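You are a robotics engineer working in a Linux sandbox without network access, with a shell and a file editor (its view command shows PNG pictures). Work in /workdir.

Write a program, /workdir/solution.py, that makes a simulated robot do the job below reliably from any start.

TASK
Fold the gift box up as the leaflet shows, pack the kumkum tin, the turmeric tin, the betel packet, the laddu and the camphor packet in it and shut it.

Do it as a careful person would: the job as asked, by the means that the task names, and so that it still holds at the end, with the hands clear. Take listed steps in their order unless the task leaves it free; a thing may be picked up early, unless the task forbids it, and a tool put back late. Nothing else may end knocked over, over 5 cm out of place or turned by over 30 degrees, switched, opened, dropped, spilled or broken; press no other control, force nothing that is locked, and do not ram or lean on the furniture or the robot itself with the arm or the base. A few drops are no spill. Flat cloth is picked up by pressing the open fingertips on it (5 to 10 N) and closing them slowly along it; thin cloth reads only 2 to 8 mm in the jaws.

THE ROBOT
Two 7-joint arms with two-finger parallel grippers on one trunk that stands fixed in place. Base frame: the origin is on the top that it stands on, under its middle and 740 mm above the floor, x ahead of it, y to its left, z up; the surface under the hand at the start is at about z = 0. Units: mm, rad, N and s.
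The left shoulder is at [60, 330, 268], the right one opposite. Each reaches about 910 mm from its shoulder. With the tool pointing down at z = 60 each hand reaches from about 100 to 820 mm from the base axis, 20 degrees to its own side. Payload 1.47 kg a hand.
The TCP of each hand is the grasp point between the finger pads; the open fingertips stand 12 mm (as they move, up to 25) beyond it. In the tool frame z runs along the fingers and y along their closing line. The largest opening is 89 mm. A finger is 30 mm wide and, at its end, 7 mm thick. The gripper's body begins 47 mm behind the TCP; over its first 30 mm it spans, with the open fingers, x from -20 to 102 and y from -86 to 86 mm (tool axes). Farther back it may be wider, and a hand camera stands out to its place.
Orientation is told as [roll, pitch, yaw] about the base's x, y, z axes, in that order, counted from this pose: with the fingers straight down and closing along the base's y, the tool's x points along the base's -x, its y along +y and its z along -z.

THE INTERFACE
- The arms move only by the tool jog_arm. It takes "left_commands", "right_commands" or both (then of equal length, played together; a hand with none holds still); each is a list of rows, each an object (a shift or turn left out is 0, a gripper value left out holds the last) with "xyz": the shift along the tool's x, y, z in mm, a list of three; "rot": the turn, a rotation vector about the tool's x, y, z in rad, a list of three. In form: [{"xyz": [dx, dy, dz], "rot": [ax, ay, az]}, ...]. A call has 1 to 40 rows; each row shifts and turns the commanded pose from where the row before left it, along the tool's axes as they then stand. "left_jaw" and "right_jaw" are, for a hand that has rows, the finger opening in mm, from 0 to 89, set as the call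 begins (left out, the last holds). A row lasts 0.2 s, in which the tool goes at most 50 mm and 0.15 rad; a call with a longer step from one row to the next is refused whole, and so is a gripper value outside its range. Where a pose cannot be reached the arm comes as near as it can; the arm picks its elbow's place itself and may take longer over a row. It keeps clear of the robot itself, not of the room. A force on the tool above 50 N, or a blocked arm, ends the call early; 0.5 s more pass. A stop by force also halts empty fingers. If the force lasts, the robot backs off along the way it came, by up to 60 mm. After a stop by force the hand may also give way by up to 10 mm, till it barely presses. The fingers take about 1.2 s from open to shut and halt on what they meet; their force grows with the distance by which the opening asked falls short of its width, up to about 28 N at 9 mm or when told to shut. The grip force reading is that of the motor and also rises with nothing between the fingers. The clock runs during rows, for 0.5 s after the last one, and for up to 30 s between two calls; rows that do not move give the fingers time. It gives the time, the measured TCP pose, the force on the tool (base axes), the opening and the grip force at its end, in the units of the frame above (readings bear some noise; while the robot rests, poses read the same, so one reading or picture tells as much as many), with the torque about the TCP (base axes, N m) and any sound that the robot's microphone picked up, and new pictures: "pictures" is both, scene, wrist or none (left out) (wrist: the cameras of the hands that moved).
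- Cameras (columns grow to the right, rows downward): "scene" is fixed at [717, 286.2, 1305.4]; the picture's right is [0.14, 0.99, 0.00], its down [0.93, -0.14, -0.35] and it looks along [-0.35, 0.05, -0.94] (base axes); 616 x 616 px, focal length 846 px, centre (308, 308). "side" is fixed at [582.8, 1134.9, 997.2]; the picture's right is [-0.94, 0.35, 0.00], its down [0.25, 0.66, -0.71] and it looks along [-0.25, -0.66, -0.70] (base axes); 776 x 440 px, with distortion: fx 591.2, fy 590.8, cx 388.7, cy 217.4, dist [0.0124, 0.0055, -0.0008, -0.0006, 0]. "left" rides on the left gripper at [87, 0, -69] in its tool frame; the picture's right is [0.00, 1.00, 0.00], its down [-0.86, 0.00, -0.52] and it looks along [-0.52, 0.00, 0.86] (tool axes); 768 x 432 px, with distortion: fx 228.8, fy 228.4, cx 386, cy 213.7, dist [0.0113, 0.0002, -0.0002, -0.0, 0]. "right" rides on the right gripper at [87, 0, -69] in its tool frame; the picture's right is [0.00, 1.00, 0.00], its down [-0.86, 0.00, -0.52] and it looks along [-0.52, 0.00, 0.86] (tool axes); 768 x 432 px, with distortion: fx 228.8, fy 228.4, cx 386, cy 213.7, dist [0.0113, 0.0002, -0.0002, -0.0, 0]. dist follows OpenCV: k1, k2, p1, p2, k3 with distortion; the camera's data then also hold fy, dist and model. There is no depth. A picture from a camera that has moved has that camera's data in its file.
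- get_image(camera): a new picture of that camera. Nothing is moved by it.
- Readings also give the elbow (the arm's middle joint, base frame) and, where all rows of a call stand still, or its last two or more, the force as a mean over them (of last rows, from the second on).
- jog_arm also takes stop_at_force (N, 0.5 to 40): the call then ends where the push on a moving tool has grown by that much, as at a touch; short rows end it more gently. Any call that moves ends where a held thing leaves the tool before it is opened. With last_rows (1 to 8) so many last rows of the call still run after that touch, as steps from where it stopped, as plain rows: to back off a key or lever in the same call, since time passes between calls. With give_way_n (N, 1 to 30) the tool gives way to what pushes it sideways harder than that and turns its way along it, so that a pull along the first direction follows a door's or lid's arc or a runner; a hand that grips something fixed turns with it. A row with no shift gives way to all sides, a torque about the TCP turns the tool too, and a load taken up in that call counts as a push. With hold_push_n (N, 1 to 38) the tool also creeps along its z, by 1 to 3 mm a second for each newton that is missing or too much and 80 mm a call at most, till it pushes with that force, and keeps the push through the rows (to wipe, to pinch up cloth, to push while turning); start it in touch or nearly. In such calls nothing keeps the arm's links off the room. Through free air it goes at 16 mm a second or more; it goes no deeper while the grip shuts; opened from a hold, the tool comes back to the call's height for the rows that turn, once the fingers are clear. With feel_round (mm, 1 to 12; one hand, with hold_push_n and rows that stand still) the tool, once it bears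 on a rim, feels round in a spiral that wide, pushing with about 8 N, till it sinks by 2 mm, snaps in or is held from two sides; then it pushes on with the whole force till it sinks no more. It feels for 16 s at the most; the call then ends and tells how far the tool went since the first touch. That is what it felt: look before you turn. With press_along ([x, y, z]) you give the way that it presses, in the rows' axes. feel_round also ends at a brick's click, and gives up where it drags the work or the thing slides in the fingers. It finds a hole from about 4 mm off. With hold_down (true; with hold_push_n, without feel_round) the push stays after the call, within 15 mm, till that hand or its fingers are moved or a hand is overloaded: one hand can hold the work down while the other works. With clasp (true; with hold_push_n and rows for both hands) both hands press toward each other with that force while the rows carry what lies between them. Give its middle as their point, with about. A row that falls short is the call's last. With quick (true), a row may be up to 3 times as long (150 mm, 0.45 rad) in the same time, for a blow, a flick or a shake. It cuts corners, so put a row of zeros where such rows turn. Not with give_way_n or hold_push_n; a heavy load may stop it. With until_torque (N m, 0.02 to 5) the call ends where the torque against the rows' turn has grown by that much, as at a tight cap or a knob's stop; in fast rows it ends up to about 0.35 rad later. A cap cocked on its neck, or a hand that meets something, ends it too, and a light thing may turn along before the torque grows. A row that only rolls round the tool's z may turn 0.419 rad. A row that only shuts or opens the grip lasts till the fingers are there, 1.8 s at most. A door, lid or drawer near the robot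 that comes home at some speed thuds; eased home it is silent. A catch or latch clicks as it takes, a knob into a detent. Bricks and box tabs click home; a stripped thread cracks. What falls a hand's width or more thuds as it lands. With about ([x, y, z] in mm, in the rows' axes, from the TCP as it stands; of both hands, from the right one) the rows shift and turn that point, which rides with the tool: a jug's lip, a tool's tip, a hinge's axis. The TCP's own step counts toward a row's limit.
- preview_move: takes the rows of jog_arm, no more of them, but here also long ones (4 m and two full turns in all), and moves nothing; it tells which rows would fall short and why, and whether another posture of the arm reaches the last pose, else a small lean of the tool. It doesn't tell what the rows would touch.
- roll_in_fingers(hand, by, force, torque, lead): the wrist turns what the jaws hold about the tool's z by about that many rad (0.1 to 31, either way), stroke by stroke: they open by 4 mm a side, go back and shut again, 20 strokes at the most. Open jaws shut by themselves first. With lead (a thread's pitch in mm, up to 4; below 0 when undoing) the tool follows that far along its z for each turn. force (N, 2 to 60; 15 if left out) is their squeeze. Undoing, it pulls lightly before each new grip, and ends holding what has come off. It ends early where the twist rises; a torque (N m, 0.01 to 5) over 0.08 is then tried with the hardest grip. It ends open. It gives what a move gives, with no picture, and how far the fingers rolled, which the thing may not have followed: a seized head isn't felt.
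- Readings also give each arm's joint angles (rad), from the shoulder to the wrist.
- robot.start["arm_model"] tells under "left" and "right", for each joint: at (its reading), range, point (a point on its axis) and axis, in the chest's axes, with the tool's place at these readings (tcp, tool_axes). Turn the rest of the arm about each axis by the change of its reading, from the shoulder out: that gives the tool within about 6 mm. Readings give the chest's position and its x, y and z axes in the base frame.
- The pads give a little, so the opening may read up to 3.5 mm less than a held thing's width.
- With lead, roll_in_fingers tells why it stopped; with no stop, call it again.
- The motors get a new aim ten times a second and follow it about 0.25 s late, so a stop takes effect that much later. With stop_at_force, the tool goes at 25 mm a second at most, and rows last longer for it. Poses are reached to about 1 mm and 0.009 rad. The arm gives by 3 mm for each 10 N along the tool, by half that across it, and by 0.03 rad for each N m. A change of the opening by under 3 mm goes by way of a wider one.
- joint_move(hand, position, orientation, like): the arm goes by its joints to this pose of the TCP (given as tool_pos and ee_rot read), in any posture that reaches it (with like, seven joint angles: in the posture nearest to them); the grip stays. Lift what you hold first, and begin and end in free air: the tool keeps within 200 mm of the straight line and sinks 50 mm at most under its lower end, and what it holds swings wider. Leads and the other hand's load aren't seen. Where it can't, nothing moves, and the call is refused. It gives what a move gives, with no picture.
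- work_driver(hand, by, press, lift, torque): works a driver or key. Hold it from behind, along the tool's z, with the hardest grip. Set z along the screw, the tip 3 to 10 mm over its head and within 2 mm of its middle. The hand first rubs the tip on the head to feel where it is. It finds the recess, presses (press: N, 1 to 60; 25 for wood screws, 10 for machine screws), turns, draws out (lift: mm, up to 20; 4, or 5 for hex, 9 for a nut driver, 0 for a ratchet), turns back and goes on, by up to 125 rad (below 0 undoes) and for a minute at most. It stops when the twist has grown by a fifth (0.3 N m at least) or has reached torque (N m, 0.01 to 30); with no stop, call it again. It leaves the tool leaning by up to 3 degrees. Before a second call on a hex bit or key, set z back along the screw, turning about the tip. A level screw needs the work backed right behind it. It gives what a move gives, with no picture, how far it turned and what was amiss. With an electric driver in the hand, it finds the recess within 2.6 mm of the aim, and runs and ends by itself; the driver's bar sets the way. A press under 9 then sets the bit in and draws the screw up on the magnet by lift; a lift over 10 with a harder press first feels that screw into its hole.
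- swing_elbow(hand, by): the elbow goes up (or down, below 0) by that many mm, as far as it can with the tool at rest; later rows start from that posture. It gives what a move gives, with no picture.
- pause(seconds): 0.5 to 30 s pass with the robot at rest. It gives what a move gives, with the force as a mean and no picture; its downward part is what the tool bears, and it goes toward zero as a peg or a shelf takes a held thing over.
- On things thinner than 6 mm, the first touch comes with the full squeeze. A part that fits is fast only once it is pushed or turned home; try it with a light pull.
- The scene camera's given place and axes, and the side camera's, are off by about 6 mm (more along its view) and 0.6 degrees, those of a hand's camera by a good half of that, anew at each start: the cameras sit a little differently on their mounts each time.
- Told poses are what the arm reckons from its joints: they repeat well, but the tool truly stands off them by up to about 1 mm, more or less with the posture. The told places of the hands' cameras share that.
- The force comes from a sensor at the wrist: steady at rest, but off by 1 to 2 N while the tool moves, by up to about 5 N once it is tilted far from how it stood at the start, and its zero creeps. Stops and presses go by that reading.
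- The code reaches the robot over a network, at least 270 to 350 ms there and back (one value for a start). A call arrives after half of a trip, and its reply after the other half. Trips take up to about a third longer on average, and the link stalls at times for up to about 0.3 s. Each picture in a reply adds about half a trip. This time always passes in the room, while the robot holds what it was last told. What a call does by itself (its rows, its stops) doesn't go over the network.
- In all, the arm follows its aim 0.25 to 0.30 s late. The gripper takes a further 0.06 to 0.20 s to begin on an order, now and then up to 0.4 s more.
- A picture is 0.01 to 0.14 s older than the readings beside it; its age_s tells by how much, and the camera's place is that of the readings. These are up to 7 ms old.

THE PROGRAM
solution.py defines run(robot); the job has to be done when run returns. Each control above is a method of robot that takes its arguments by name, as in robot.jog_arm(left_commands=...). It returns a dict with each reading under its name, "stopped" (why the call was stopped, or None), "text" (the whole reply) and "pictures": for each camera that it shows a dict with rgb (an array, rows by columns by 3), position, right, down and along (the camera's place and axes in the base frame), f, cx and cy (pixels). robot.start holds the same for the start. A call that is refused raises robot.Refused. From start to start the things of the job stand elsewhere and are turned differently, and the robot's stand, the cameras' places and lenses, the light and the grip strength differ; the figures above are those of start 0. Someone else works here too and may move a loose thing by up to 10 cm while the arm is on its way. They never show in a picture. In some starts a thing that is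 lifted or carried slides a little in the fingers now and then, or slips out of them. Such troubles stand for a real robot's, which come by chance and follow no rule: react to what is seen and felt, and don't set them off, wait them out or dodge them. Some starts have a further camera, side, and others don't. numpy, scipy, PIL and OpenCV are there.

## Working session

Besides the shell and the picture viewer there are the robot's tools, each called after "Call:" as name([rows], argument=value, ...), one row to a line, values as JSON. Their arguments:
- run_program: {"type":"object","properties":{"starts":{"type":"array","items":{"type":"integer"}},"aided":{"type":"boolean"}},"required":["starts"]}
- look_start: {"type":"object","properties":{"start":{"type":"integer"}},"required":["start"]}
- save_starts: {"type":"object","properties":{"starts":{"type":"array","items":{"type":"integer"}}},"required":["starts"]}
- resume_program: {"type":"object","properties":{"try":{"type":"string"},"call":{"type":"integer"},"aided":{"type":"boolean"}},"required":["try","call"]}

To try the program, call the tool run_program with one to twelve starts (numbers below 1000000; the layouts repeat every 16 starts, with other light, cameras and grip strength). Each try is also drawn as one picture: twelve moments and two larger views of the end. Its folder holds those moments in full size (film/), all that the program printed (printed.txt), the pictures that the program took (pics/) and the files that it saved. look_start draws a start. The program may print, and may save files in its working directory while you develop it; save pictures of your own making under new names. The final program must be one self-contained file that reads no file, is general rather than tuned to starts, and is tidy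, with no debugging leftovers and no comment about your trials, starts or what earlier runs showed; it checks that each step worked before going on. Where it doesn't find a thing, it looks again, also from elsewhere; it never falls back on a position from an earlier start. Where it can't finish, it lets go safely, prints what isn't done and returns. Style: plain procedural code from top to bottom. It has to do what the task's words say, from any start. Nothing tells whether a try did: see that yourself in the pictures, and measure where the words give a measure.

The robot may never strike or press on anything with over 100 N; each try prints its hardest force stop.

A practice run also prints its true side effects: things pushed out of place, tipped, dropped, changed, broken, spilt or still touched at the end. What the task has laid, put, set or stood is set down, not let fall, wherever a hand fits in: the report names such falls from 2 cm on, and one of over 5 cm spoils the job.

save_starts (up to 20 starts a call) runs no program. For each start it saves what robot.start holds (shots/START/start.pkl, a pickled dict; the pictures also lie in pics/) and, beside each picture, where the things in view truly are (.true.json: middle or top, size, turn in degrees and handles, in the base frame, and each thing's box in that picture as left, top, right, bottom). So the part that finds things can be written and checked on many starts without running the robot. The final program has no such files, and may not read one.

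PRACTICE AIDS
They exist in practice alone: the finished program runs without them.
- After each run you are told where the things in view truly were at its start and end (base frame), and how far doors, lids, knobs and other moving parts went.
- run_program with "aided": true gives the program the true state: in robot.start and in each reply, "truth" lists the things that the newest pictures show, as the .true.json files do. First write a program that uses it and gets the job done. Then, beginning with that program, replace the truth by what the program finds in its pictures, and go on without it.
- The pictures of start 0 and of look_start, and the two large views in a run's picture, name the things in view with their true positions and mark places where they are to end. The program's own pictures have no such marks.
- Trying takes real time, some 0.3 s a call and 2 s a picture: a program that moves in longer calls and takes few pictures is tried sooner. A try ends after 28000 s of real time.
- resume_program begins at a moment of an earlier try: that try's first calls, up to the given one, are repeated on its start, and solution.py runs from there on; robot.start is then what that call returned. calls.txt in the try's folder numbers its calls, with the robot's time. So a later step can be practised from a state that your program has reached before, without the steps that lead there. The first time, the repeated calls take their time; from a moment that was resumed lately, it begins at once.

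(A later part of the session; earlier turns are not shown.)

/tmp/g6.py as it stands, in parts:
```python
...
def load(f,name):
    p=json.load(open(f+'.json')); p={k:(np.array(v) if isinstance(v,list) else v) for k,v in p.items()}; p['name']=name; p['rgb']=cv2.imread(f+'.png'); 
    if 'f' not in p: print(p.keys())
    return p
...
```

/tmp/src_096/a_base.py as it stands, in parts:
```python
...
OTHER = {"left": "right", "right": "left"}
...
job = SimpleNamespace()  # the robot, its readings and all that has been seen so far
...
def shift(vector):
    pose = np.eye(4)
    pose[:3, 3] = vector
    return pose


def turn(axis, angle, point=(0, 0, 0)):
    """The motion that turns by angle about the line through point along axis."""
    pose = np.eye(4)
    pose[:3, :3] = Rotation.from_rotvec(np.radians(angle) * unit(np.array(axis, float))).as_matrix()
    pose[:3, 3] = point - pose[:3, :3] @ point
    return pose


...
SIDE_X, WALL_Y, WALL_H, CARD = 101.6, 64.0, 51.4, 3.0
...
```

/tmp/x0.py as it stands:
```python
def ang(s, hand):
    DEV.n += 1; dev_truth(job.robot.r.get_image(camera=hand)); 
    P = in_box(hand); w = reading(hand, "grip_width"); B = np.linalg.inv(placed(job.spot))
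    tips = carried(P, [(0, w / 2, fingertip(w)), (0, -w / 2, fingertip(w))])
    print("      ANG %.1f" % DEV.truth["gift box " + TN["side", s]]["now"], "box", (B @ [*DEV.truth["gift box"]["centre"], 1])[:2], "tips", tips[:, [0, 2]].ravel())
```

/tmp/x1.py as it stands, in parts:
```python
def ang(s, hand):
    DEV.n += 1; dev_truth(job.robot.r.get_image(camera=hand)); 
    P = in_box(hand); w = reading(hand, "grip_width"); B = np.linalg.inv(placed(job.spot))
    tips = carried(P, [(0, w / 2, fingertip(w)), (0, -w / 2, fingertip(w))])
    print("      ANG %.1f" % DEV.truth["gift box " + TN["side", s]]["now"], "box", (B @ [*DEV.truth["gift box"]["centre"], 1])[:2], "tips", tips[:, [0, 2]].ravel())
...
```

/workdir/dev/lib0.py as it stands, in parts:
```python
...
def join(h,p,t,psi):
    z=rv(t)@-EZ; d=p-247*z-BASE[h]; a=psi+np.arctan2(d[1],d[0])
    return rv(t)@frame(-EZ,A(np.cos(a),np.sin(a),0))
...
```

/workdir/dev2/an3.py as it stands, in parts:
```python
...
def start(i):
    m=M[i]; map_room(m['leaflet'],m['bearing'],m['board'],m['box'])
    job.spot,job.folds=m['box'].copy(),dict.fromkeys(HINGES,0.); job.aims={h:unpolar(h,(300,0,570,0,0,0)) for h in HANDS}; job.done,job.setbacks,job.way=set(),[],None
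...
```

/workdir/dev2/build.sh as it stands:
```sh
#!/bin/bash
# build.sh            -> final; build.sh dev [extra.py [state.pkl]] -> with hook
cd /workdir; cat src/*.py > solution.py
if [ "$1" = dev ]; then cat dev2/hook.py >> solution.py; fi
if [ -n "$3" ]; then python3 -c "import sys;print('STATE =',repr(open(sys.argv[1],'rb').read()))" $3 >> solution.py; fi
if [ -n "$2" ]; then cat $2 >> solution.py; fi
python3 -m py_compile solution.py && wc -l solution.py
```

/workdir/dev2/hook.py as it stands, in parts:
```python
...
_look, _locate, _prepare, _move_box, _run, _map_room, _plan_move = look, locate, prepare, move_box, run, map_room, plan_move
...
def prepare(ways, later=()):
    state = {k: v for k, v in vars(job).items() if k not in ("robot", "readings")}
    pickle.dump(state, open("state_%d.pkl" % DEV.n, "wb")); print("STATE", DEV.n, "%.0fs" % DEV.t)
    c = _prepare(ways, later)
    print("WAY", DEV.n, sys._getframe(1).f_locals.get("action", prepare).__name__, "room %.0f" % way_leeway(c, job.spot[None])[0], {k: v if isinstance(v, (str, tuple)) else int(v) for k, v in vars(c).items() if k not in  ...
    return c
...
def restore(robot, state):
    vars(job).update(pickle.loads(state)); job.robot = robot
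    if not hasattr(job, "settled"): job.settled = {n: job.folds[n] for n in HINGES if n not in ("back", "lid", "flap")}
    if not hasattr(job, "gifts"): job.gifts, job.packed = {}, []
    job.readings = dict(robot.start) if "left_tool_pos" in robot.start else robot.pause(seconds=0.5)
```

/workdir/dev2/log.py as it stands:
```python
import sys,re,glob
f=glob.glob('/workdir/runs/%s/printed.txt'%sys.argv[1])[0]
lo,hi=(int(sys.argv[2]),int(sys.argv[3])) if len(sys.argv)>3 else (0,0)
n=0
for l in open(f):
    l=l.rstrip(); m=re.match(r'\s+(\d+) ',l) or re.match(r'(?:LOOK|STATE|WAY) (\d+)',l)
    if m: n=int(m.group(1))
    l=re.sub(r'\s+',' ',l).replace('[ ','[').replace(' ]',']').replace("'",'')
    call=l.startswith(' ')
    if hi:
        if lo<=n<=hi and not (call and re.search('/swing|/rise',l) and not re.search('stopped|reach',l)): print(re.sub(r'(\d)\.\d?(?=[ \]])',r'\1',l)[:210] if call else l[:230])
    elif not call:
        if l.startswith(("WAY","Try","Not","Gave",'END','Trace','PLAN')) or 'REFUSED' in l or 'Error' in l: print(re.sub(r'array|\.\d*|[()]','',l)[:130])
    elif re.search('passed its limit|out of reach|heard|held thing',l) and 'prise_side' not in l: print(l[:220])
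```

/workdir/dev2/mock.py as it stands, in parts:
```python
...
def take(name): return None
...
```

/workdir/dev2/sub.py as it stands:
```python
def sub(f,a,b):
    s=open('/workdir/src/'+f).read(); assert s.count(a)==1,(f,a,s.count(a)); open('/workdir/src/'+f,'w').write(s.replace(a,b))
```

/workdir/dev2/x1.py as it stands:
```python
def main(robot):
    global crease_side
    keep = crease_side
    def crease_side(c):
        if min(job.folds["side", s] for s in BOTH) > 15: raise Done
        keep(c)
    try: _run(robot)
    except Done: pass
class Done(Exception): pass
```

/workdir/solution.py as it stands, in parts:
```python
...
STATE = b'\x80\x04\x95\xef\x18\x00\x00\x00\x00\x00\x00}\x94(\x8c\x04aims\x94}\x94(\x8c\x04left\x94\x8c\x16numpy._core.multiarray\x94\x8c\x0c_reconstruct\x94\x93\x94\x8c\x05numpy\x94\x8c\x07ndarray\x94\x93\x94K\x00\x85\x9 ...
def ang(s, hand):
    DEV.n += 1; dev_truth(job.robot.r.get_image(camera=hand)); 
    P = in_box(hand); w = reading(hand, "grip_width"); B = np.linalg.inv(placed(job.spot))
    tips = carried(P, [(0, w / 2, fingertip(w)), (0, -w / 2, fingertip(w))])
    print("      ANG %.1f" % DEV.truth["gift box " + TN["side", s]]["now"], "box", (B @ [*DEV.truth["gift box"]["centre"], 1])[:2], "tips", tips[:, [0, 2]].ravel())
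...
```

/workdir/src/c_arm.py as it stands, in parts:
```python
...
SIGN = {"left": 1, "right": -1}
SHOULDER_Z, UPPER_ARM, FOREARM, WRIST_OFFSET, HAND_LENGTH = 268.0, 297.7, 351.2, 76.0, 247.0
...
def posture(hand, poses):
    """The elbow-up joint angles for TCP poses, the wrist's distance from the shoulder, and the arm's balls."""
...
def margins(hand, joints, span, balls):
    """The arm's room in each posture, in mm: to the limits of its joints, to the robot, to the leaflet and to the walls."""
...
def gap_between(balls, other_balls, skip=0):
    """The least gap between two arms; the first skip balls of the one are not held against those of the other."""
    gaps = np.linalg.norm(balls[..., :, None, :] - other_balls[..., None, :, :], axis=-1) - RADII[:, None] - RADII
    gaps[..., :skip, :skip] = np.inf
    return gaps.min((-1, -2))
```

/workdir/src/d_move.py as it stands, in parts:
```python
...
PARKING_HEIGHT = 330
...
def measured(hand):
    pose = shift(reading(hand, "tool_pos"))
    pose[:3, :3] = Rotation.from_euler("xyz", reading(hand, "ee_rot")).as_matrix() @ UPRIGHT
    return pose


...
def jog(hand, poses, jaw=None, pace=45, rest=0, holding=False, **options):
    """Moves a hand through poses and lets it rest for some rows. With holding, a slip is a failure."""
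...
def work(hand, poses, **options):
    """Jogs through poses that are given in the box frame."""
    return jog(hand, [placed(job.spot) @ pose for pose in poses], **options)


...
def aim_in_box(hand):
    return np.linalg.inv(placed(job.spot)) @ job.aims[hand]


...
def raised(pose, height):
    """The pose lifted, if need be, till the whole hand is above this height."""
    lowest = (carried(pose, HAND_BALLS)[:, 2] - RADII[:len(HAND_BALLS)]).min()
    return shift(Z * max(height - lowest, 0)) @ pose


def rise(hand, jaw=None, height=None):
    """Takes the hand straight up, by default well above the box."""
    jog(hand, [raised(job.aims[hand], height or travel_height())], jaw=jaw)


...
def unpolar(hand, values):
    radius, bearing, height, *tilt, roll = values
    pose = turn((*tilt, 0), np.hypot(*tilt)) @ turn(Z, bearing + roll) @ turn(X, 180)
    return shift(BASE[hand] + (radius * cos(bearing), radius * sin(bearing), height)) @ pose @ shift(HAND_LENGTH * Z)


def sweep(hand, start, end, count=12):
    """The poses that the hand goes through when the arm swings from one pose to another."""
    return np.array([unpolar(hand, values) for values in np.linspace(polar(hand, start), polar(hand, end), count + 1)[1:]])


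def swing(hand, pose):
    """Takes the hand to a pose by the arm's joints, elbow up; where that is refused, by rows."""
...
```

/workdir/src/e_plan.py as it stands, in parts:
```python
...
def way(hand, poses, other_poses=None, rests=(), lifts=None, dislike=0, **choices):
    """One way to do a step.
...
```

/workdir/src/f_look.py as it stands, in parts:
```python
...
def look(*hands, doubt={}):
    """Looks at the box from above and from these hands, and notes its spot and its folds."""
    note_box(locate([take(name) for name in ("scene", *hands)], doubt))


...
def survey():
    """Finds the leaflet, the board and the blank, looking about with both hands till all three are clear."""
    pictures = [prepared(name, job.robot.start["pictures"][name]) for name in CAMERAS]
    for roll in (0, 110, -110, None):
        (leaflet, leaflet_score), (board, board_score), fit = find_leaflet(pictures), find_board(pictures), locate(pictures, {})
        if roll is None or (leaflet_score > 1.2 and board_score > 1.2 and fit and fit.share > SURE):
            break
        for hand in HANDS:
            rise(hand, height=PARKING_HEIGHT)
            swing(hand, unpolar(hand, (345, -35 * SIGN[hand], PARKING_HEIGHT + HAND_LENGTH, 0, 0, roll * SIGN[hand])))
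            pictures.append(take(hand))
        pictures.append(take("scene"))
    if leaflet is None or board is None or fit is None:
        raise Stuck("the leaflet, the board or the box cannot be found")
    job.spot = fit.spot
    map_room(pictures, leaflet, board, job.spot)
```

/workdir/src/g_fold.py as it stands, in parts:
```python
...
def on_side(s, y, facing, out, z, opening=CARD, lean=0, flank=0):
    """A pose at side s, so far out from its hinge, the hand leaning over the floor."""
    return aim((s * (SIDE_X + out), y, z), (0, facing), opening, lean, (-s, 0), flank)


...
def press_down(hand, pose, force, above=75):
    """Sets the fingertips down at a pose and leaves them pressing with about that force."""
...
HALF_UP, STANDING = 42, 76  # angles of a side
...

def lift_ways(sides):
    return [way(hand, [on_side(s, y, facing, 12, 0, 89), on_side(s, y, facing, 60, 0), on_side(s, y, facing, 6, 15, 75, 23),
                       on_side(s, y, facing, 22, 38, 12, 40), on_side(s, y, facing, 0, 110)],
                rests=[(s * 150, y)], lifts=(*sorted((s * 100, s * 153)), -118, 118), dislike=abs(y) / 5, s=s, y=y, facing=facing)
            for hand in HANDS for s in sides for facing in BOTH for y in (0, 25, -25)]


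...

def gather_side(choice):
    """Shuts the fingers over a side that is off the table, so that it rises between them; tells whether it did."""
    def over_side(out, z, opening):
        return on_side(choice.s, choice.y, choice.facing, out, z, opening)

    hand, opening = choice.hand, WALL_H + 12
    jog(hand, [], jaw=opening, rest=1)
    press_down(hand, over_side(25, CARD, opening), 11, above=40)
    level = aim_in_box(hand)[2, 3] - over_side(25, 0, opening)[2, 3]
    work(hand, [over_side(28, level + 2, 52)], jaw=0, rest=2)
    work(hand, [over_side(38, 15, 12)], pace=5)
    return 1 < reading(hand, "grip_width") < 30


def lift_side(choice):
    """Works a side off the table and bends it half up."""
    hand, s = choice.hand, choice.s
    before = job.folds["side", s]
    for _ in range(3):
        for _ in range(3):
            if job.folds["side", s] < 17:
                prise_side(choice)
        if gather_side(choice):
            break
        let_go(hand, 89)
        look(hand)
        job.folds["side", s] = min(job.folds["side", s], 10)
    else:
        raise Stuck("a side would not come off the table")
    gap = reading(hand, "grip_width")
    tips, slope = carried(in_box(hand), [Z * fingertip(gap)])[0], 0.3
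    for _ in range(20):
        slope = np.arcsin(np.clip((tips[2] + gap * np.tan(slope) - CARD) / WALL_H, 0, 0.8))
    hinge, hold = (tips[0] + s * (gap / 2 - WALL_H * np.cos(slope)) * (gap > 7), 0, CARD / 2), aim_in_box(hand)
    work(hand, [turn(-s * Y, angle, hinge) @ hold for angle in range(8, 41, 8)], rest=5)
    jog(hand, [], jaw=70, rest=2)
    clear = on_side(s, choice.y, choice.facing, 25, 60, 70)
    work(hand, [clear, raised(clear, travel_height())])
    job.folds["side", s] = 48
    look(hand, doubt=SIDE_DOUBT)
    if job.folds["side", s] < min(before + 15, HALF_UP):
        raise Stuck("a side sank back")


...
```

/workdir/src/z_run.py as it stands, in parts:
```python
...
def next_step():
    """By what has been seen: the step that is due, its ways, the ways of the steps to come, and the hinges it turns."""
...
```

```bash
cd /workdir; cat /tmp/x0.py > /tmp/x1.py; cat >> /tmp/x1.py <<'E'
def main(robot):
    restore(robot, STATE)
    c = prepare(*next_step()[1:3]); hand = c.hand; s = c.s
    def span(z, opening, lean): return on_side(c.s, c.y, c.facing, 26, z, opening, lean)
    jog(hand, [], jaw=64, rest=1)
    press_down(hand, span(1.5, 64, -3.2), 20, above=25)
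    level = aim_in_box(hand)[2, 3] - span(0, 64, -3.2)[2, 3]; print(level); ang(c.s, hand)
    work(hand, [span(level, 54, -3.6)], jaw=45, rest=2); ang(c.s, hand)
    for lean in (4, 8, 12, 16, 20, 25, 30, 35, 40):
        work(hand, [shift((level - 1.5) * Z) @ turn(-s * Y, lean, (s * SIDE_X, 0, CARD / 2)) @ span(1.5, 52, -3.6)], pace=1, rest=1); ang(c.s, hand)
    jog(hand, [], jaw=70, rest=2); rise(hand); ang(c.s, hand)
E
dev2/build.sh dev /tmp/x1.py runs/099_start15/state_8.pkl
```

```text
2033 solution.py
```

Call:
resume_program(try="099_start15", call=8, aided=true)

```text
start 15: the program ran to its end; ended at 71 s after 39 calls; force stops 0; side effects: none; picture: runs/102_start15/film.png
truly, at the start (base frame, mm): gift box middle [257.0, -212.0, 2.0], turned 112.0 degrees; kumkum tin middle [233.0, -478.0, 19.0], turned -113.0 degrees; gift box inside top [255.0, -213.0, 3.0], turned 112.0 degrees; turmeric tin middle [222.0, -560.0, 19.0], turned -109.0 degrees; betel packet middle [385.0, -509.0, 19.0], turned -101.0 degrees; laddu middle [302.0, -535.0, 24.0], turned -105.0 degrees; camphor packet middle [370.0, -595.0, 19.0], turned -97.0 degrees; gift box inner wall middle [393.0, -156.0, 2.0], turned to -0.0 degrees (shut 90.0, open 0.0); gift box right front ear middle [291.0, -60.0, 2.0], turned to -0.0 degrees (shut 90.0, open 0.0); gift box wall top middle [366.0, -167.0, 2.0], turned to -0.0 degrees (shut 90.0, open 0.0); gift box front wall middle [340.0, -178.0, 2.0], turned to -0.0 degrees (shut 90.0, open 0.0); gift box right side middle [208.0, -94.0, 2.0], turned to 0.0 degrees (shut 90.0, open 0.0); gift box left front ear middle [388.0, -295.0, 2.0], turned to -0.0 degrees (shut 90.0, open 0.0); gift box right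 back ear middle [126.0, -129.0, 2.0], turned to 0.0 degrees (shut 90.0, open 0.0); gift box left side middle [305.0, -330.0, 2.0], turned to 0.0 degrees (shut 90.0, open 0.0); gift box back wall middle [174.0, -246.0, 2.0], turned to -0.0 degrees (shut 90.0, open 0.0)
truly, at the end (base frame, mm): gift box middle [260.0, -216.0, 2.0], turned 112.0 degrees; kumkum tin middle [233.0, -478.0, 19.0], turned -113.0 degrees; gift box inside top [258.0, -217.0, 3.0], turned 112.0 degrees; turmeric tin middle [222.0, -560.0, 19.0], turned -109.0 degrees; betel packet middle [385.0, -509.0, 19.0], turned -101.0 degrees; laddu middle [302.0, -535.0, 24.0], turned -105.0 degrees; camphor packet middle [370.0, -595.0, 19.0], turned -97.0 degrees; gift box right side middle [213.0, -99.0, 8.0], turned to 14.5 degrees (shut 90.0, open 0.0); gift box right back ear middle [130.0, -132.0, 8.0], turned to 0.1 degrees (shut 90.0, open 0.0); gift box right front ear middle [297.0, -65.0, 8.0], turned to 0.0 degrees (shut 90.0, open 0.0); gift box back wall middle [177.0, -249.0, 2.0], turned to 0.0 degrees (shut 90.0, open 0.0); gift box front wall middle [343.0, -183.0, 2.0], turned to 0.0 degrees (shut 90.0, open 0.0); gift box wall top middle [370.0, -172.0, 2.0], turned to 0.0 degrees (shut 90.0, open 0.0); gift box right lid wing middle [52.0, -174.0, 2.0], turned to 0.1 degrees (shut 90.0, open 0.0); gift box inner wall middle [396.0, -161.0, 2.0], turned to 0.0 degrees (shut 90.0, open 0.0); gift box lid middle [98.0, -281.0, 2.0], turned to 0.0 degrees (shut 90.0, open 0.0)
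truly, parts that move: gift box inner wall turns from 90 (shut) to 0 (open) degrees: -0 at the start, -0 to -0 on the way, 0 at the end; gift box right front ear turns from 90 (shut) to 0 (open) degrees: -0 at the start, -0 to -0 on the way, 0 at the end; gift box wall top turns from 90 (shut) to 0 (open) degrees: -0 at the start, -0 to -0 on the way, 0 at the end; gift box front wall turns from 90 (shut) to 0 (open) degrees: -0 at the start, -0 to 0.1 on the way, 0 at the end; gift box right side turns from 90 (shut) to 0 (open) degrees: 0 at the start, 0 to 36.7 on the way, 14.5 at the end; gift box left front ear turns from 90 (shut) to 0 (open) degrees: -0 at the start, -0 to -0 on the way, -0 at the end; gift box right back ear turns from 90 (shut) to 0 (open) degrees: 0 at the start, 0 to 0.1 on the way, 0.1 at the end; gift box left side turns from 90 (shut) to 0 (open) degrees: 0 at the start, 0 to 0 on the way, 0 at the end
5  2.4  0.1] share 0.91 hits 321 cpu 0.5 
LOOK 10 ['s', 'r'] [ 255.  -213.4  112.1] err [-0.5  2.3  0.1] share 0.87 hits 169 cpu 0.3 
WAY 10 prepare room 33 {'hand': 'right', 'dislike': 0, 's': 1, 'y': 0, 'facing': -1}
  11 35s r run/main tip [115.6  -3.5 113.6] F [ 0.1 -0.3  0.2] w 64.0 g 0.0 
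  12 37s r main/press_down tip [128.   -0.6   6.5] F [0.2 0.1 0. ] w 64.0 g 0.0 
  13 39s r press_down/touch_down tip [128.1  -0.7   2.2] F [0.3 0.1 0.2] w 64.0 g 0.0 stopped in row 6 (right hand): the force on the tool changed
  14 40s r main/press_down tip [129.8  -1.    1.2] F [ 0.3  3.4 13.4] w 65.9 g 5.0 
  15 42s r main/press_down tip [130.3  -1.3   1. ] F [-1.   4.7 19.8] w 67.2 g 8.2 
-6.782463522418039
      ANG 0.0 box [ 0.5 -2.3] tips [ 96.8   2.8 163.9  -0.8]
  17 44s r run/main tip [133.5  -2.5   1.4] F [ 7.1  6.  22.5] w 49.1 g 12.3 
      ANG 0.0 box [ 6.5 -3.7] tips [109.    2.6 158.1   0.2]
  19 46s r run/main tip [131.8  -3.9   2.6] F [ 5.4  2.7 18.8] w 48.1 g 10.8 
      ANG 2.4 box [ 3.3 -3.5] tips [107.8   2.7 155.9   2.6]
  21 48s r run/main tip [131.1  -3.9   4.1] F [ 6.5  4.3 20.4] w 48.9 g 13.5 
      ANG 5.8 box [ 3.3 -3.5] tips [106.7   2.5 155.5   5.7]
  23 50s r run/main tip [130.4  -4.2   5.6] F [ 6.5  2.7 21.8] w 49.7 g 14.6 
      ANG 9.8 box [ 2.4 -3.1] tips [105.7   2.2 155.    9. ]
  25 53s r run/main tip [129.1  -4.1   6.3] F [ 2.5  3.6 27. ] w 51.6 g 19.1 
      ANG 12.2 box [ 2.4 -3.1] tips [103.8   1.2 154.4  11.5]
  27 55s r run/main tip [128.8  -4.4   8. ] F [ 0.1  5.1 32.4] w 51.6 g 24.0 
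      ANG 16.3 box [ 2.4 -3.1] tips [103.9   1.1 153.6  14.9]
  29 58s r run/main tip [128.1  -4.5  10.1] F [ 0.9  4.7 30.6] w 51.3 g 23.2 
      ANG 21.3 box [ 2.4 -3.1] tips [104.    1.2 152.1  19.1]
  31 60s r run/main tip [127.4  -4.4  12.3] F [ 4.   2.2 22.6] w 52.4 g 18.9 
      ANG 26.2 box [ 2. -4.] tips [103.8   0.7 150.9  23.8]
  33 63s r run/main tip [126.2  -4.7  14.4] F [ 4.6  0.3 20.2] w 52.1 g 16.1 
      ANG 31.5 box [ 2. -4.] tips [103.9   0.9 148.4  28. ]
  35 66s r run/main tip [125.2  -4.6  16.6] F [ 7.6 -0.2 20.8] w 50.5 g 14.5 
      ANG 36.5 box [ 2. -4.] tips [104.9   1.5 145.4  31.7]
  37 69s r run/main tip [123.2  -4.6  22.2] F [ 1.1 -0.8  2. ] w 69.9 g 0.0 
  38 70s r main/rise tip [118.8   0.4 117.3] F [-0.4  0.2 -0.2] w 69.7 g 0.0 
      ANG 14.5 box [-4.3 -3.6] tips [ 90.7  96.7 146.9 138. ]
END gifts [-233.  123.   19.] [-305.  164.   19.] [-318.   -6.   19.] [-312.   81.   24.] [-393.   40.   19.]
END 39 70s
```

```bash
cd /workdir; python3 - <<'E'
exec(open('dev2/sub.py').read())
s=open('src/g_fold.py').read()
a=s.index('def lift_ways(sides):'); b=s.index('def gather_side(choice):')
s=s[:a]+'''def astride(s, y, facing, opening, lean=0):
    """An open hand with one fingertip at a side's hinge and the other on the table at its edge, then turned up with the side."""
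    return turn(-s * Y, lean, (s * SIDE_X, 0, CARD / 2)) @ on_side(s, y, facing, 26, CARD / 2, opening, -np.degrees(3.4 / opening))


def lift_ways(sides):
    return [way(hand, [astride(s, y, facing, 64), on_side(s, y, facing, 45, 0), astride(s, y, facing, 52, 42),
                       on_side(s, y, facing, 22, 38, 12, 40), on_side(s, y, facing, 0, 110)],
                rests=[(s * 150, y)], lifts=(*sorted((s * 100, s * 153)), -118, 118), dislike=abs(y) / 5, s=s, y=y, facing=facing)
            for hand in HANDS for s in sides for facing in BOTH for y in (0, 25, -25)]


def prise_side(choice):
    """One finger bears down on the hinge and the other grips the side's edge; leaning over, the hand takes the side along."""
    hand, place = choice.hand, (choice.s, choice.y, choice.facing)
    jog(hand, [], jaw=64, rest=1)
    press_down(hand, astride(*place, 64), 19, above=25)
    sink = shift(Z * (aim_in_box(hand) - astride(*place, 64))[2, 3])
    work(hand, [sink @ astride(*place, 54)], jaw=45, rest=2)
    work(hand, [sink @ astride(*place, 52, lean) for lean in range(2, 43, 2)], rest=8)
    work(hand, [astride(*place, 70, 42), shift(15 * Z) @ astride(*place, 70, 30), shift(40 * Z) @ astride(*place, 70)], jaw=70, pace=8)
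    job.folds["side", choice.s] = 15
    look(hand)


'''+s[b:]
open('src/g_fold.py','w').write(s)
sub('g_fold.py','''        for _ in range(3):
            if job.folds["side", s] < 17:
                prise_side(choice)
''','''        for _ in range(2):
            if job.folds["side", s] < 9:
                prise_side(choice)
''')
sub('g_fold.py','''        job.folds["side", s] = min(job.folds["side", s], 10)
''','''        job.folds["side", s] = min(job.folds["side", s], 8)
''')
sub('g_fold.py','''    for _ in range(3):
        for _ in range(2):''','''    for _ in range(2):
        for _ in range(2):''')
sub('f_look.py','''        for hand in HANDS:
            rise(hand, height=PARKING_HEIGHT)
            swing(hand, unpolar(hand, (345, -35 * SIGN[hand], PARKING_HEIGHT + HAND_LENGTH, 0, 0, roll * SIGN[hand])))
            pictures.append(take(hand))
''','''        for hand in sorted(HANDS, key=lambda hand: SIGN[hand] * job.aims[hand][1, 3]):
            with suppress(Stuck):
                rise(hand, height=PARKING_HEIGHT)
                swing(hand, unpolar(hand, (345, -35 * SIGN[hand], PARKING_HEIGHT + HAND_LENGTH, 0, 0, roll * SIGN[hand])))
            pictures.append(take(hand))
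''')
E
cat > /tmp/s1.py <<'E'
import pickle,sys
exec(''.join(open(f).read() for f in sorted(__import__('glob').glob('/workdir/src/*.py'))))
np.set_printoptions(precision=0,suppress=True,linewidth=200)
R=pickle.load(open('/workdir/dev2/rooms.pkl','rb'))
for i in range(32):
    st=pickle.load(open('/workdir/shots/%d/start.pkl'%i,'rb')); job.readings=st; vars(job).update(R[i])
    job.aims={h:measured(h) for h in HANDS}; out=[i,job.aims['left'][:3,3],job.aims['right'][:3,3]]
    for roll in (0,110,-110):
      for hand in sorted(HANDS, key=lambda hand: SIGN[hand] * job.aims[hand][1, 3]):
        a=raised(job.aims[hand],PARKING_HEIGHT); e=unpolar(hand, (345, -35 * SIGN[hand], PARKING_HEIGHT + HAND_LENGTH, 0, 0, roll * SIGN[hand]))
        p=np.concatenate([sweep(hand,job.aims[hand],a),sweep(hand,a,e)]); j,s,b=posture(hand,p)
        if roll==0: out+=[hand[0],margins(hand,j,s,b).min(1),'gap %.0f'%gap_between(b,posture(OTHER[hand],job.aims[OTHER[hand]])[2]).min()]
        else: out+=['%.0f/%.0f'%(margins(hand,j,s,b).min(),gap_between(b,posture(OTHER[hand],job.aims[OTHER[hand]])[2]).min())]
        job.aims[hand]=e
    print(*out)
E
python3 /tmp/s1.py
```

```text
0 [375. 464. 342.] [462.  24. 233.] r [ 73. 171.  37.  73.] gap 303 l [ 45. 158. 188. 239.] gap 120 185/120 51/148 185/114 52/95
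1 [370. 428. 319.] [388.  53. 308.] r [ 97. 155.  68.  63.] gap 228 l [ 29. 137. 173. 232.] gap 120 174/120 40/148 179/114 41/95
2 [ 69. 730. 319.] [457.  75. 245.] r [ 47. 156.  99. 183.] gap 313 l [ 175.  177.  134. -117.] gap 120 185/120 185/148 185/114 185/95
3 [388. -55. 320.] [ 369. -506.  343.] l [ 97. 154. 255.  78.] gap 297 r [ 65. 173. 160. 256.] gap 120 68/120 185/148 69/114 185/95
4 [ 68. 730. 274.] [458.  70. 244.] r [ 49. 157.  61.   8.] gap 317 l [176. 177. 129. 107.] gap 120 174/120 8/148 173/114 8/95
5 [461. -50. 212.] [  68. -731.  254.] l [ 59. 164. 285.  79.] gap 330 r [175. 177. 225.  17.] gap 120 79/120 185/148 79/114 185/95
6 [412. 491. 294.] [389.  46. 343.] r [102. 156. 545.  78.] gap 299 l [ 49. 192. 223.  58.] gap 120 62/120 78/148 62/114 78/95
7 [416. 488. 266.] [461.  46. 247.] r [ 61. 165. 101. 176.] gap 297 l [ 48. 193. 158.  40.] gap 120 102/120 185/148 102/114 185/95
8 [186. 710. 250.] [387.  59. 295.] r [ 95. 153.  72.  73.] gap 279 l [175. 182. 198. 237.] gap 120 185/120 49/148 185/114 50/95
9 [460. -54. 244.] [ 381. -515.  308.] l [ 57. 162. 181. 265.] gap 321 r [ 66. 180. 240. -23.] gap 120 181/120 59/148 181/114 59/95
10 [462. -14. 332.] [ 427. -478.  248.] l [ 77. 174. 226.  70.] gap 327 r [ 42. 197. 199. 237.] gap 120 49/120 185/148 49/114 185/95
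11 [447. 120. 276.] [ 404. -225.  313.] l [ 61. 197. 406. 416.] gap 175 r [ 27. 172.  93.  30.] gap 111 185/120 33/148 185/114 33/95
12 [404. 467. 319.] [458.  66. 268.] r [ 51. 158.  80.  67.] gap 258 l [ 41. 184. 200. 235.] gap 120 185/120 51/148 185/114 51/95
13 [398. 484. 315.] [387.  54. 318.] r [ 97. 154.  60.  54.] gap 282 l [ 50. 185. 164. 213.] gap 120 165/120 25/148 170/114 25/95
14 [388. -55. 279.] [  68. -730.  289.] l [ 97. 154. 210.  61.] gap 279 r [175. 177. 212.  95.] gap 120 61/120 185/148 61/114 185/95
15 [385. -72. 316.] [  68. -730.  300.] l [ 87. 149. 295.   9.] gap 264 r [175. 177. 162.  31.] gap 120 9/120 162/148 9/114 162/95
16 [386. 512. 328.] [389.  43. 285.] r [103. 157.  78.  80.] gap 299 l [ 64. 182. 188. 239.] gap 120 185/120 51/148 185/114 52/95
17 [351. 523. 343.] [389.  48. 337.] r [100. 156.  68.  69.] gap 301 l [ 76. 166. 173. 228.] gap 120 174/120 40/148 179/114 41/95
18 [ 69. 731. 343.] [463.  12. 268.] r [ 78. 175. 106. 173.] gap 346 l [ 175.  177.  134. -121.] gap 120 183/120 185/148 183/114 185/95
19 [389. -44. 315.] [ 428. -478.  260.] l [103. 157. 260.  78.] gap 292 r [ 42. 197. 155. 256.] gap 120 68/120 185/148 69/114 185/95
20 [ 68. 730. 340.] [385.  73. 329.] r [ 87. 149. 143.  13.] gap 264 l [175. 177. 129. 107.] gap 120 174/120 13/148 173/114 13/95
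21 [390. -35. 332.] [  68. -730.  269.] l [107. 159. 301.  49.] gap 294 r [176. 177. 225.  17.] gap 120 49/120 185/148 49/114 185/95
22 [362. 533. 254.] [459.  59. 260.] r [ 55. 161. 534.  77.] gap 332 l [ 78. 173. 150.  42.] gap 120 55/120 77/148 55/114 77/95
23 [361. 424. 340.] [462.  32. 276.] r [ 68. 169. 113. 175.] gap 260 l [ 28. 127. 183. 102.] gap 120 102/120 185/148 102/114 185/95
24 [458. 478. 269.] [390.  43. 294.] r [103. 157.  72.  73.] gap 286 l [ 37. 197. 198. 237.] gap 120 185/120 49/148 185/114 50/95
25 [463.  -4. 288.] [ 440. -463.  252.] l [ 82. 177. 181. 266.] gap 314 r [ 34. 197. 240.  27.] gap 120 181/120 63/148 181/114 63/95
26 [463. -13. 295.] [ 347. -522.  343.] l [ 78. 175. 226.  70.] gap 364 r [ 77. 164. 197. 237.] gap 120 49/120 185/148 49/114 185/95
27 [482. 132. 235.] [ 414. -206.  302.] l [ 51. 197. 406. 399.] gap 160 r [ 33. 188.  98.  33.] gap 107 185/120 33/148 185/114 33/95
28 [350. 400. 338.] [458.  68. 236.] r [ 50. 158.  76.  76.] gap 207 l [ 17. 108. 200. 238.] gap 120 185/120 50/148 185/114 51/95
29 [388. 510. 284.] [459.  58. 241.] r [ 55. 161.  37.  50.] gap 310 l [ 62. 183. 164. 213.] gap 120 165/120 25/148 170/114 25/95
30 [462. -24. 329.] [  68. -730.  254.] l [ 72. 171. 210.  61.] gap 342 r [175. 177. 212.  94.] gap 120 61/120 185/148 61/114 185/95
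31 [388. -54. 332.] [  68. -731.  341.] l [ 97. 154. 295.   8.] gap 280 r [175. 177. 162.  37.] gap 120 8/120 162/148 8/114 162/95
```

```bash
cd /workdir; cat > /tmp/x2.py <<'E'
def main(robot):
    global next_step
    _n = next_step
    def next_step():
        if min(job.folds["side", s] for s in BOTH) >= HALF_UP: raise SystemError
        return _n()
    try: _run(robot)
    except SystemError: pass
E
dev2/build.sh dev /tmp/x2.py; python3 dev2/log.py 099_start2 8 60 | cut -c1-200; python3 dev2/log.py 099_start2 235 258 | cut -c1-250;  python3 dev2/log.py 099_start11 104 132 | cut -c1-250; grep -h "^  12[01] " runs/099_start11/printed.txt | cut -c100-400
```

```text
2025 solution.py
LOOK 8 [r, r, r, s] [148.2 -73.4 277.6] err [-0.4 1.3 -0.4] share 0.93 hits 312 cpu 0.4
LOOK 10 [s, r] [148.3 -73.6 277.5] err [-0.2 1.3 -0.5] share 0.94 hits 169 cpu 0.3
 11 26s r prepare/move_box tip [-1 -0 109] F [-0 0 0] w 0 g 22.5
 12 27s r move_box/press_down tip [0 -0 8] F [-0 0 0] w 0 g 22.5
 13 30s r press_down/touch_down tip [0 0 2] F [-0 0 0] w 0 g 21 stopped in row 7 (right hand): the force on the tool changed
 14 31s r move_box/press_down tip [0 0 2] F [5 -2 15] w 0 g 22.3
 15 35s r prepare/move_box tip [-39 5 3] F [0 -0 1] w 0 g 22 stopped in row 16 (right hand): the force on the tool passed
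 16 36s l do_steps/free_hands tip [-807 26 306] F [-0 -0 0] w 88 g 0.0
 17 37s l do_steps/free_hands tip [-807 26 306] F [-0 -0 0] w 88 g 0.0
 18 39s r do_steps/free_hands tip [-39 5 3] F [0 -0 0] w 0 g 22.1
 19 40s r do_steps/free_hands tip [-39 5 109] F [-0 0 0] w 0 g 23.0
Trying again, as the right hand stopped short: stopped in row 16 (right hand): the force on the tool passed its limit at 50 N (the readings are from after the stop); the commanded pose is now the meas
LOOK 22 [s, l, r] [149. -44.6 276.7] err [-0.3 1. -0.3] share 0.95 hits 205 cpu 2.1
STATE 22 40s
PLAN lift 0 room 28 cpu 0.4 (left, floor, 0, 0, 7, array([149. , -44.6, 276.7]), array([149. , 45.4, 276.7]))
LOOK 34 [l, l, l, s] [148.7 -44.4 276.7] err [-0.6 0.8 -0.3] share 0.91 hits 298 cpu 0.5
LOOK 36 [s, l] [148.7 -44.3 276.6] err [-0.6 0.8 -0.4] share 0.94 hits 165 cpu 0.4
 37 72s l prepare/move_box tip [0 0 109] F [0 -0 0] w 0 g 21.2
 38 73s l move_box/press_down tip [0 0 7] F [-0 0 0] w 0 g 21.1
 39 75s l press_down/touch_down tip [-0 0 3] F [0 0 0] w 0 g 21 stopped in row 6 (left hand): the force on the tool changed
 40 77s l move_box/press_down tip [0 0 2] F [-4 -0 11] w 0 g 21.7
 41 83s l prepare/move_box tip [-81 10 2] F [4 -1 11] w 0 g 21.8
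 42 84s l move_box/let_go tip [7 -0 2] F [4 -1 11] w 0 g 21.9
LOOK 45 [s, l] [150.2 15.2 275.] err [-0.1 1.2 0.] share 0.94 hits 170 cpu 0.4
PLAN lift 0 room 26 cpu 0.4 (left, floor, 0, 0, 3, array([150.2, 15.2, 275.]), array([150.2, 45.2, 275.]))
LOOK 48 [s, l] [149.9 15.2 275.] err [-0.2 0.9 0.] share 0.95 hits 176 cpu 0.4
 49 92s l prepare/move_box tip [0 0 109] F [-0 -0 0] w 0 g 21.5
 50 93s l move_box/press_down tip [-0 -0 7] F [-0 -0 -0] w 0 g 20.9
 51 95s l press_down/touch_down tip [0 -0 2] F [-0 -0 0] w 0 g 21 stopped in row 6 (left hand): the force on the tool changed
 52 97s l move_box/press_down tip [0 -0 2] F [-5 -1 14] w 0 g 22.1
 53 100s l prepare/move_box tip [-22 3 2] F [4 -1 11] w 0 g 22.2
 54 101s l move_box/let_go tip [7 0 2] F [4 -1 12] w 0 g 21.5
LOOK 57 [s, l] [151.4 32.2 274.5] err [-0.1 0.4 -0.5] share 0.95 hits 175 cpu 0.3
PLAN lift 0 room 15 cpu 0.4 None
LOOK 60 [s, l] [151.6 32.6 274.4] err [-0.6 0.7 -0.6] share 0.95 hits 173 cpu 0.3
WAY 60 lift_side room 9 {hand: left, dislike: 0, s: 1, y: 0, facing: 1}
 235 451s r do_steps/crease_side tip [-62 -0 16] F [-3 1 16] w 13 g 7.2
 236 454s r do_steps/crease_side tip [-101 0 38] F [-0 0 0] w 11 g 0.1
 237 455s r crease_side/let_go tip [-101 0 38] F [-0 0 0] w 30 g 0.1
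LOOK 240 [s, r] [338.9 -287.9 68.6] err [-1.6 1.6 -0.4] share 0.81 hits 131 cpu 2.7 s+=84/84 e++=0/-9 s-=88/84 e-+=-0/-10 e--=1/-10
STATE 240 457s
LOOK 243 [s, r] [341.6 -287.6 69.] err [-0.3 -0.7 0.] share 0.52 hits 108 cpu 2.2 s+=86/84 e+-=1/-9 s-=87/84 e-+=-0/-10 e--=1/-10
 244 467s l do_steps/free_hands tip [424 159 308] F [-0 -0 0] w 60 g 0.1
 245 468s l do_steps/free_hands tip [424 159 308] F [-0 -0 0] w 60 g 0.0
 246 470s r do_steps/free_hands tip [-101 -97 115] F [-0 0 0] w 55 g 0.0
 247 471s r do_steps/free_hands tip [-101 -97 115] F [-0 0 0] w 55 g 0.1
Trying again, as the box cannot be made out.
LOOK 250 [s, l, r] [339.1 -287. 69.2] err [-0.7 1.8 0.2] share 0.69 hits 208 cpu 11.9 s+=86/84 e+-=-0/-9 s-=88/84 e-+=-0/-10 e--=-0/-10
LOOK 255 [s, l, r] [340. -286.8 69.2] err [-0.1 1.1 0.2] share 0.79 hits 220 cpu 3.4 s+=87/84 e++=-0/-9 e+-=-0/-9 s-=87/84 e-+=-0/-10 e--=-0/-10
STATE 255 490s
LOOK 258 [s, l] [339. -286.7 69.1] err [-0.5 2. 0.1] share 0.74 hits 109 cpu 0.8 s+=87/84 e++=-0/-9 e+-=-0/-9 s-=85 e-+=-0/-10
WAY 258 fold_ear room 81 {hand: left, dislike: 0, s: 1, t: 1, facing: 1}
LOOK 109 [s, l] [247.2 119.7 473.5] err [0.4 1.8 -0.5] share 0.90 hits 168 cpu 0.3 s-=69/66
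WAY 109 crease_side room 30 {hand: left, dislike: 0, s: -1, facing: -1}
 110 220s l crease_side/pinch_side tip [-112 -0 76] F [-0 0 -0] w 47 g 0.1
 111 221s l crease_side/pinch_side tip [-112 -0 15] F [0 0 -0] w 47 g 0.0
 112 224s l pinch_side/pinch tip [-101 -0 18] F [0 0 -0] w 2 g 25.6
 113 227s l do_steps/crease_side tip [-90 0 14] F [0 -0 -0] w 2 g 24.2
 114 230s l do_steps/crease_side tip [-100 0 18] F [0 0 -0] w 2 g 25.3
 115 231s l do_steps/crease_side tip [-105 -0 18] F [0 0 -0] w 40 g 0.0
 116 232s l do_steps/crease_side tip [-105 -1 38] F [0 0 -0] w 40 g 0.0
 117 234s l crease_side/pinch tip [-101 -0 40] F [1 0 3] w 3 g 24.2
 118 237s l do_steps/crease_side tip [-75 -0 29] F [0 -0 3] w 2 g 24.9
 119 238s l do_steps/crease_side tip [-71 0 27] F [-0 -0 1] w 11 g 1.3
 120 241s l do_steps/crease_side tip [-64 -0 20] F [-2 0 12] w 12 g 4 left hand out of reach, approached as far as the arm can: row 6 (row 6: the arm would meet the robots body; s
 121 244s l do_steps/crease_side tip [-87 -0 38] F [-0 0 -0] w 11 g 0 left hand out of reach, approached as far as the arm can: row 6 (row 6: the arm cant take that pose from this
 122 245s r do_steps/free_hands tip [-570 259 309] F [-0 -0 -0] w 60 g 0.2
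 123 246s r do_steps/free_hands tip [-570 259 309] F [-0 -0 -0] w 60 g 0.1
 124 248s l do_steps/free_hands tip [-87 -0 38] F [0 -0 -0] w 36 g 0.1
 125 250s l do_steps/free_hands tip [-87 -0 110] F [0 0 -0] w 36 g 0.2
Trying again, as the left hand stopped short: out of reach.
LOOK 128 [s, l, r] [237.8 139. 474.5] err [0.5 1.1 -0.5] share 0.95 hits 211 cpu 1.2 s-=81/79
STATE 128 250s
LOOK 132 [s, l] [237.4 138.8 474.5] err [0.4 1.5 -0.5] share 0.92 hits 171 cpu 0.4 s-=82/79
WAY 132 crease_side room 12 {hand: left, dislike: 12, s: -1, facing: -1}
d out of reach, approached as far as the arm can: row 6 (row 6: the arm would meet the robot's body; s
d out of reach, approached as far as the arm can: row 6 (row 6: the arm can't take that pose from this
```

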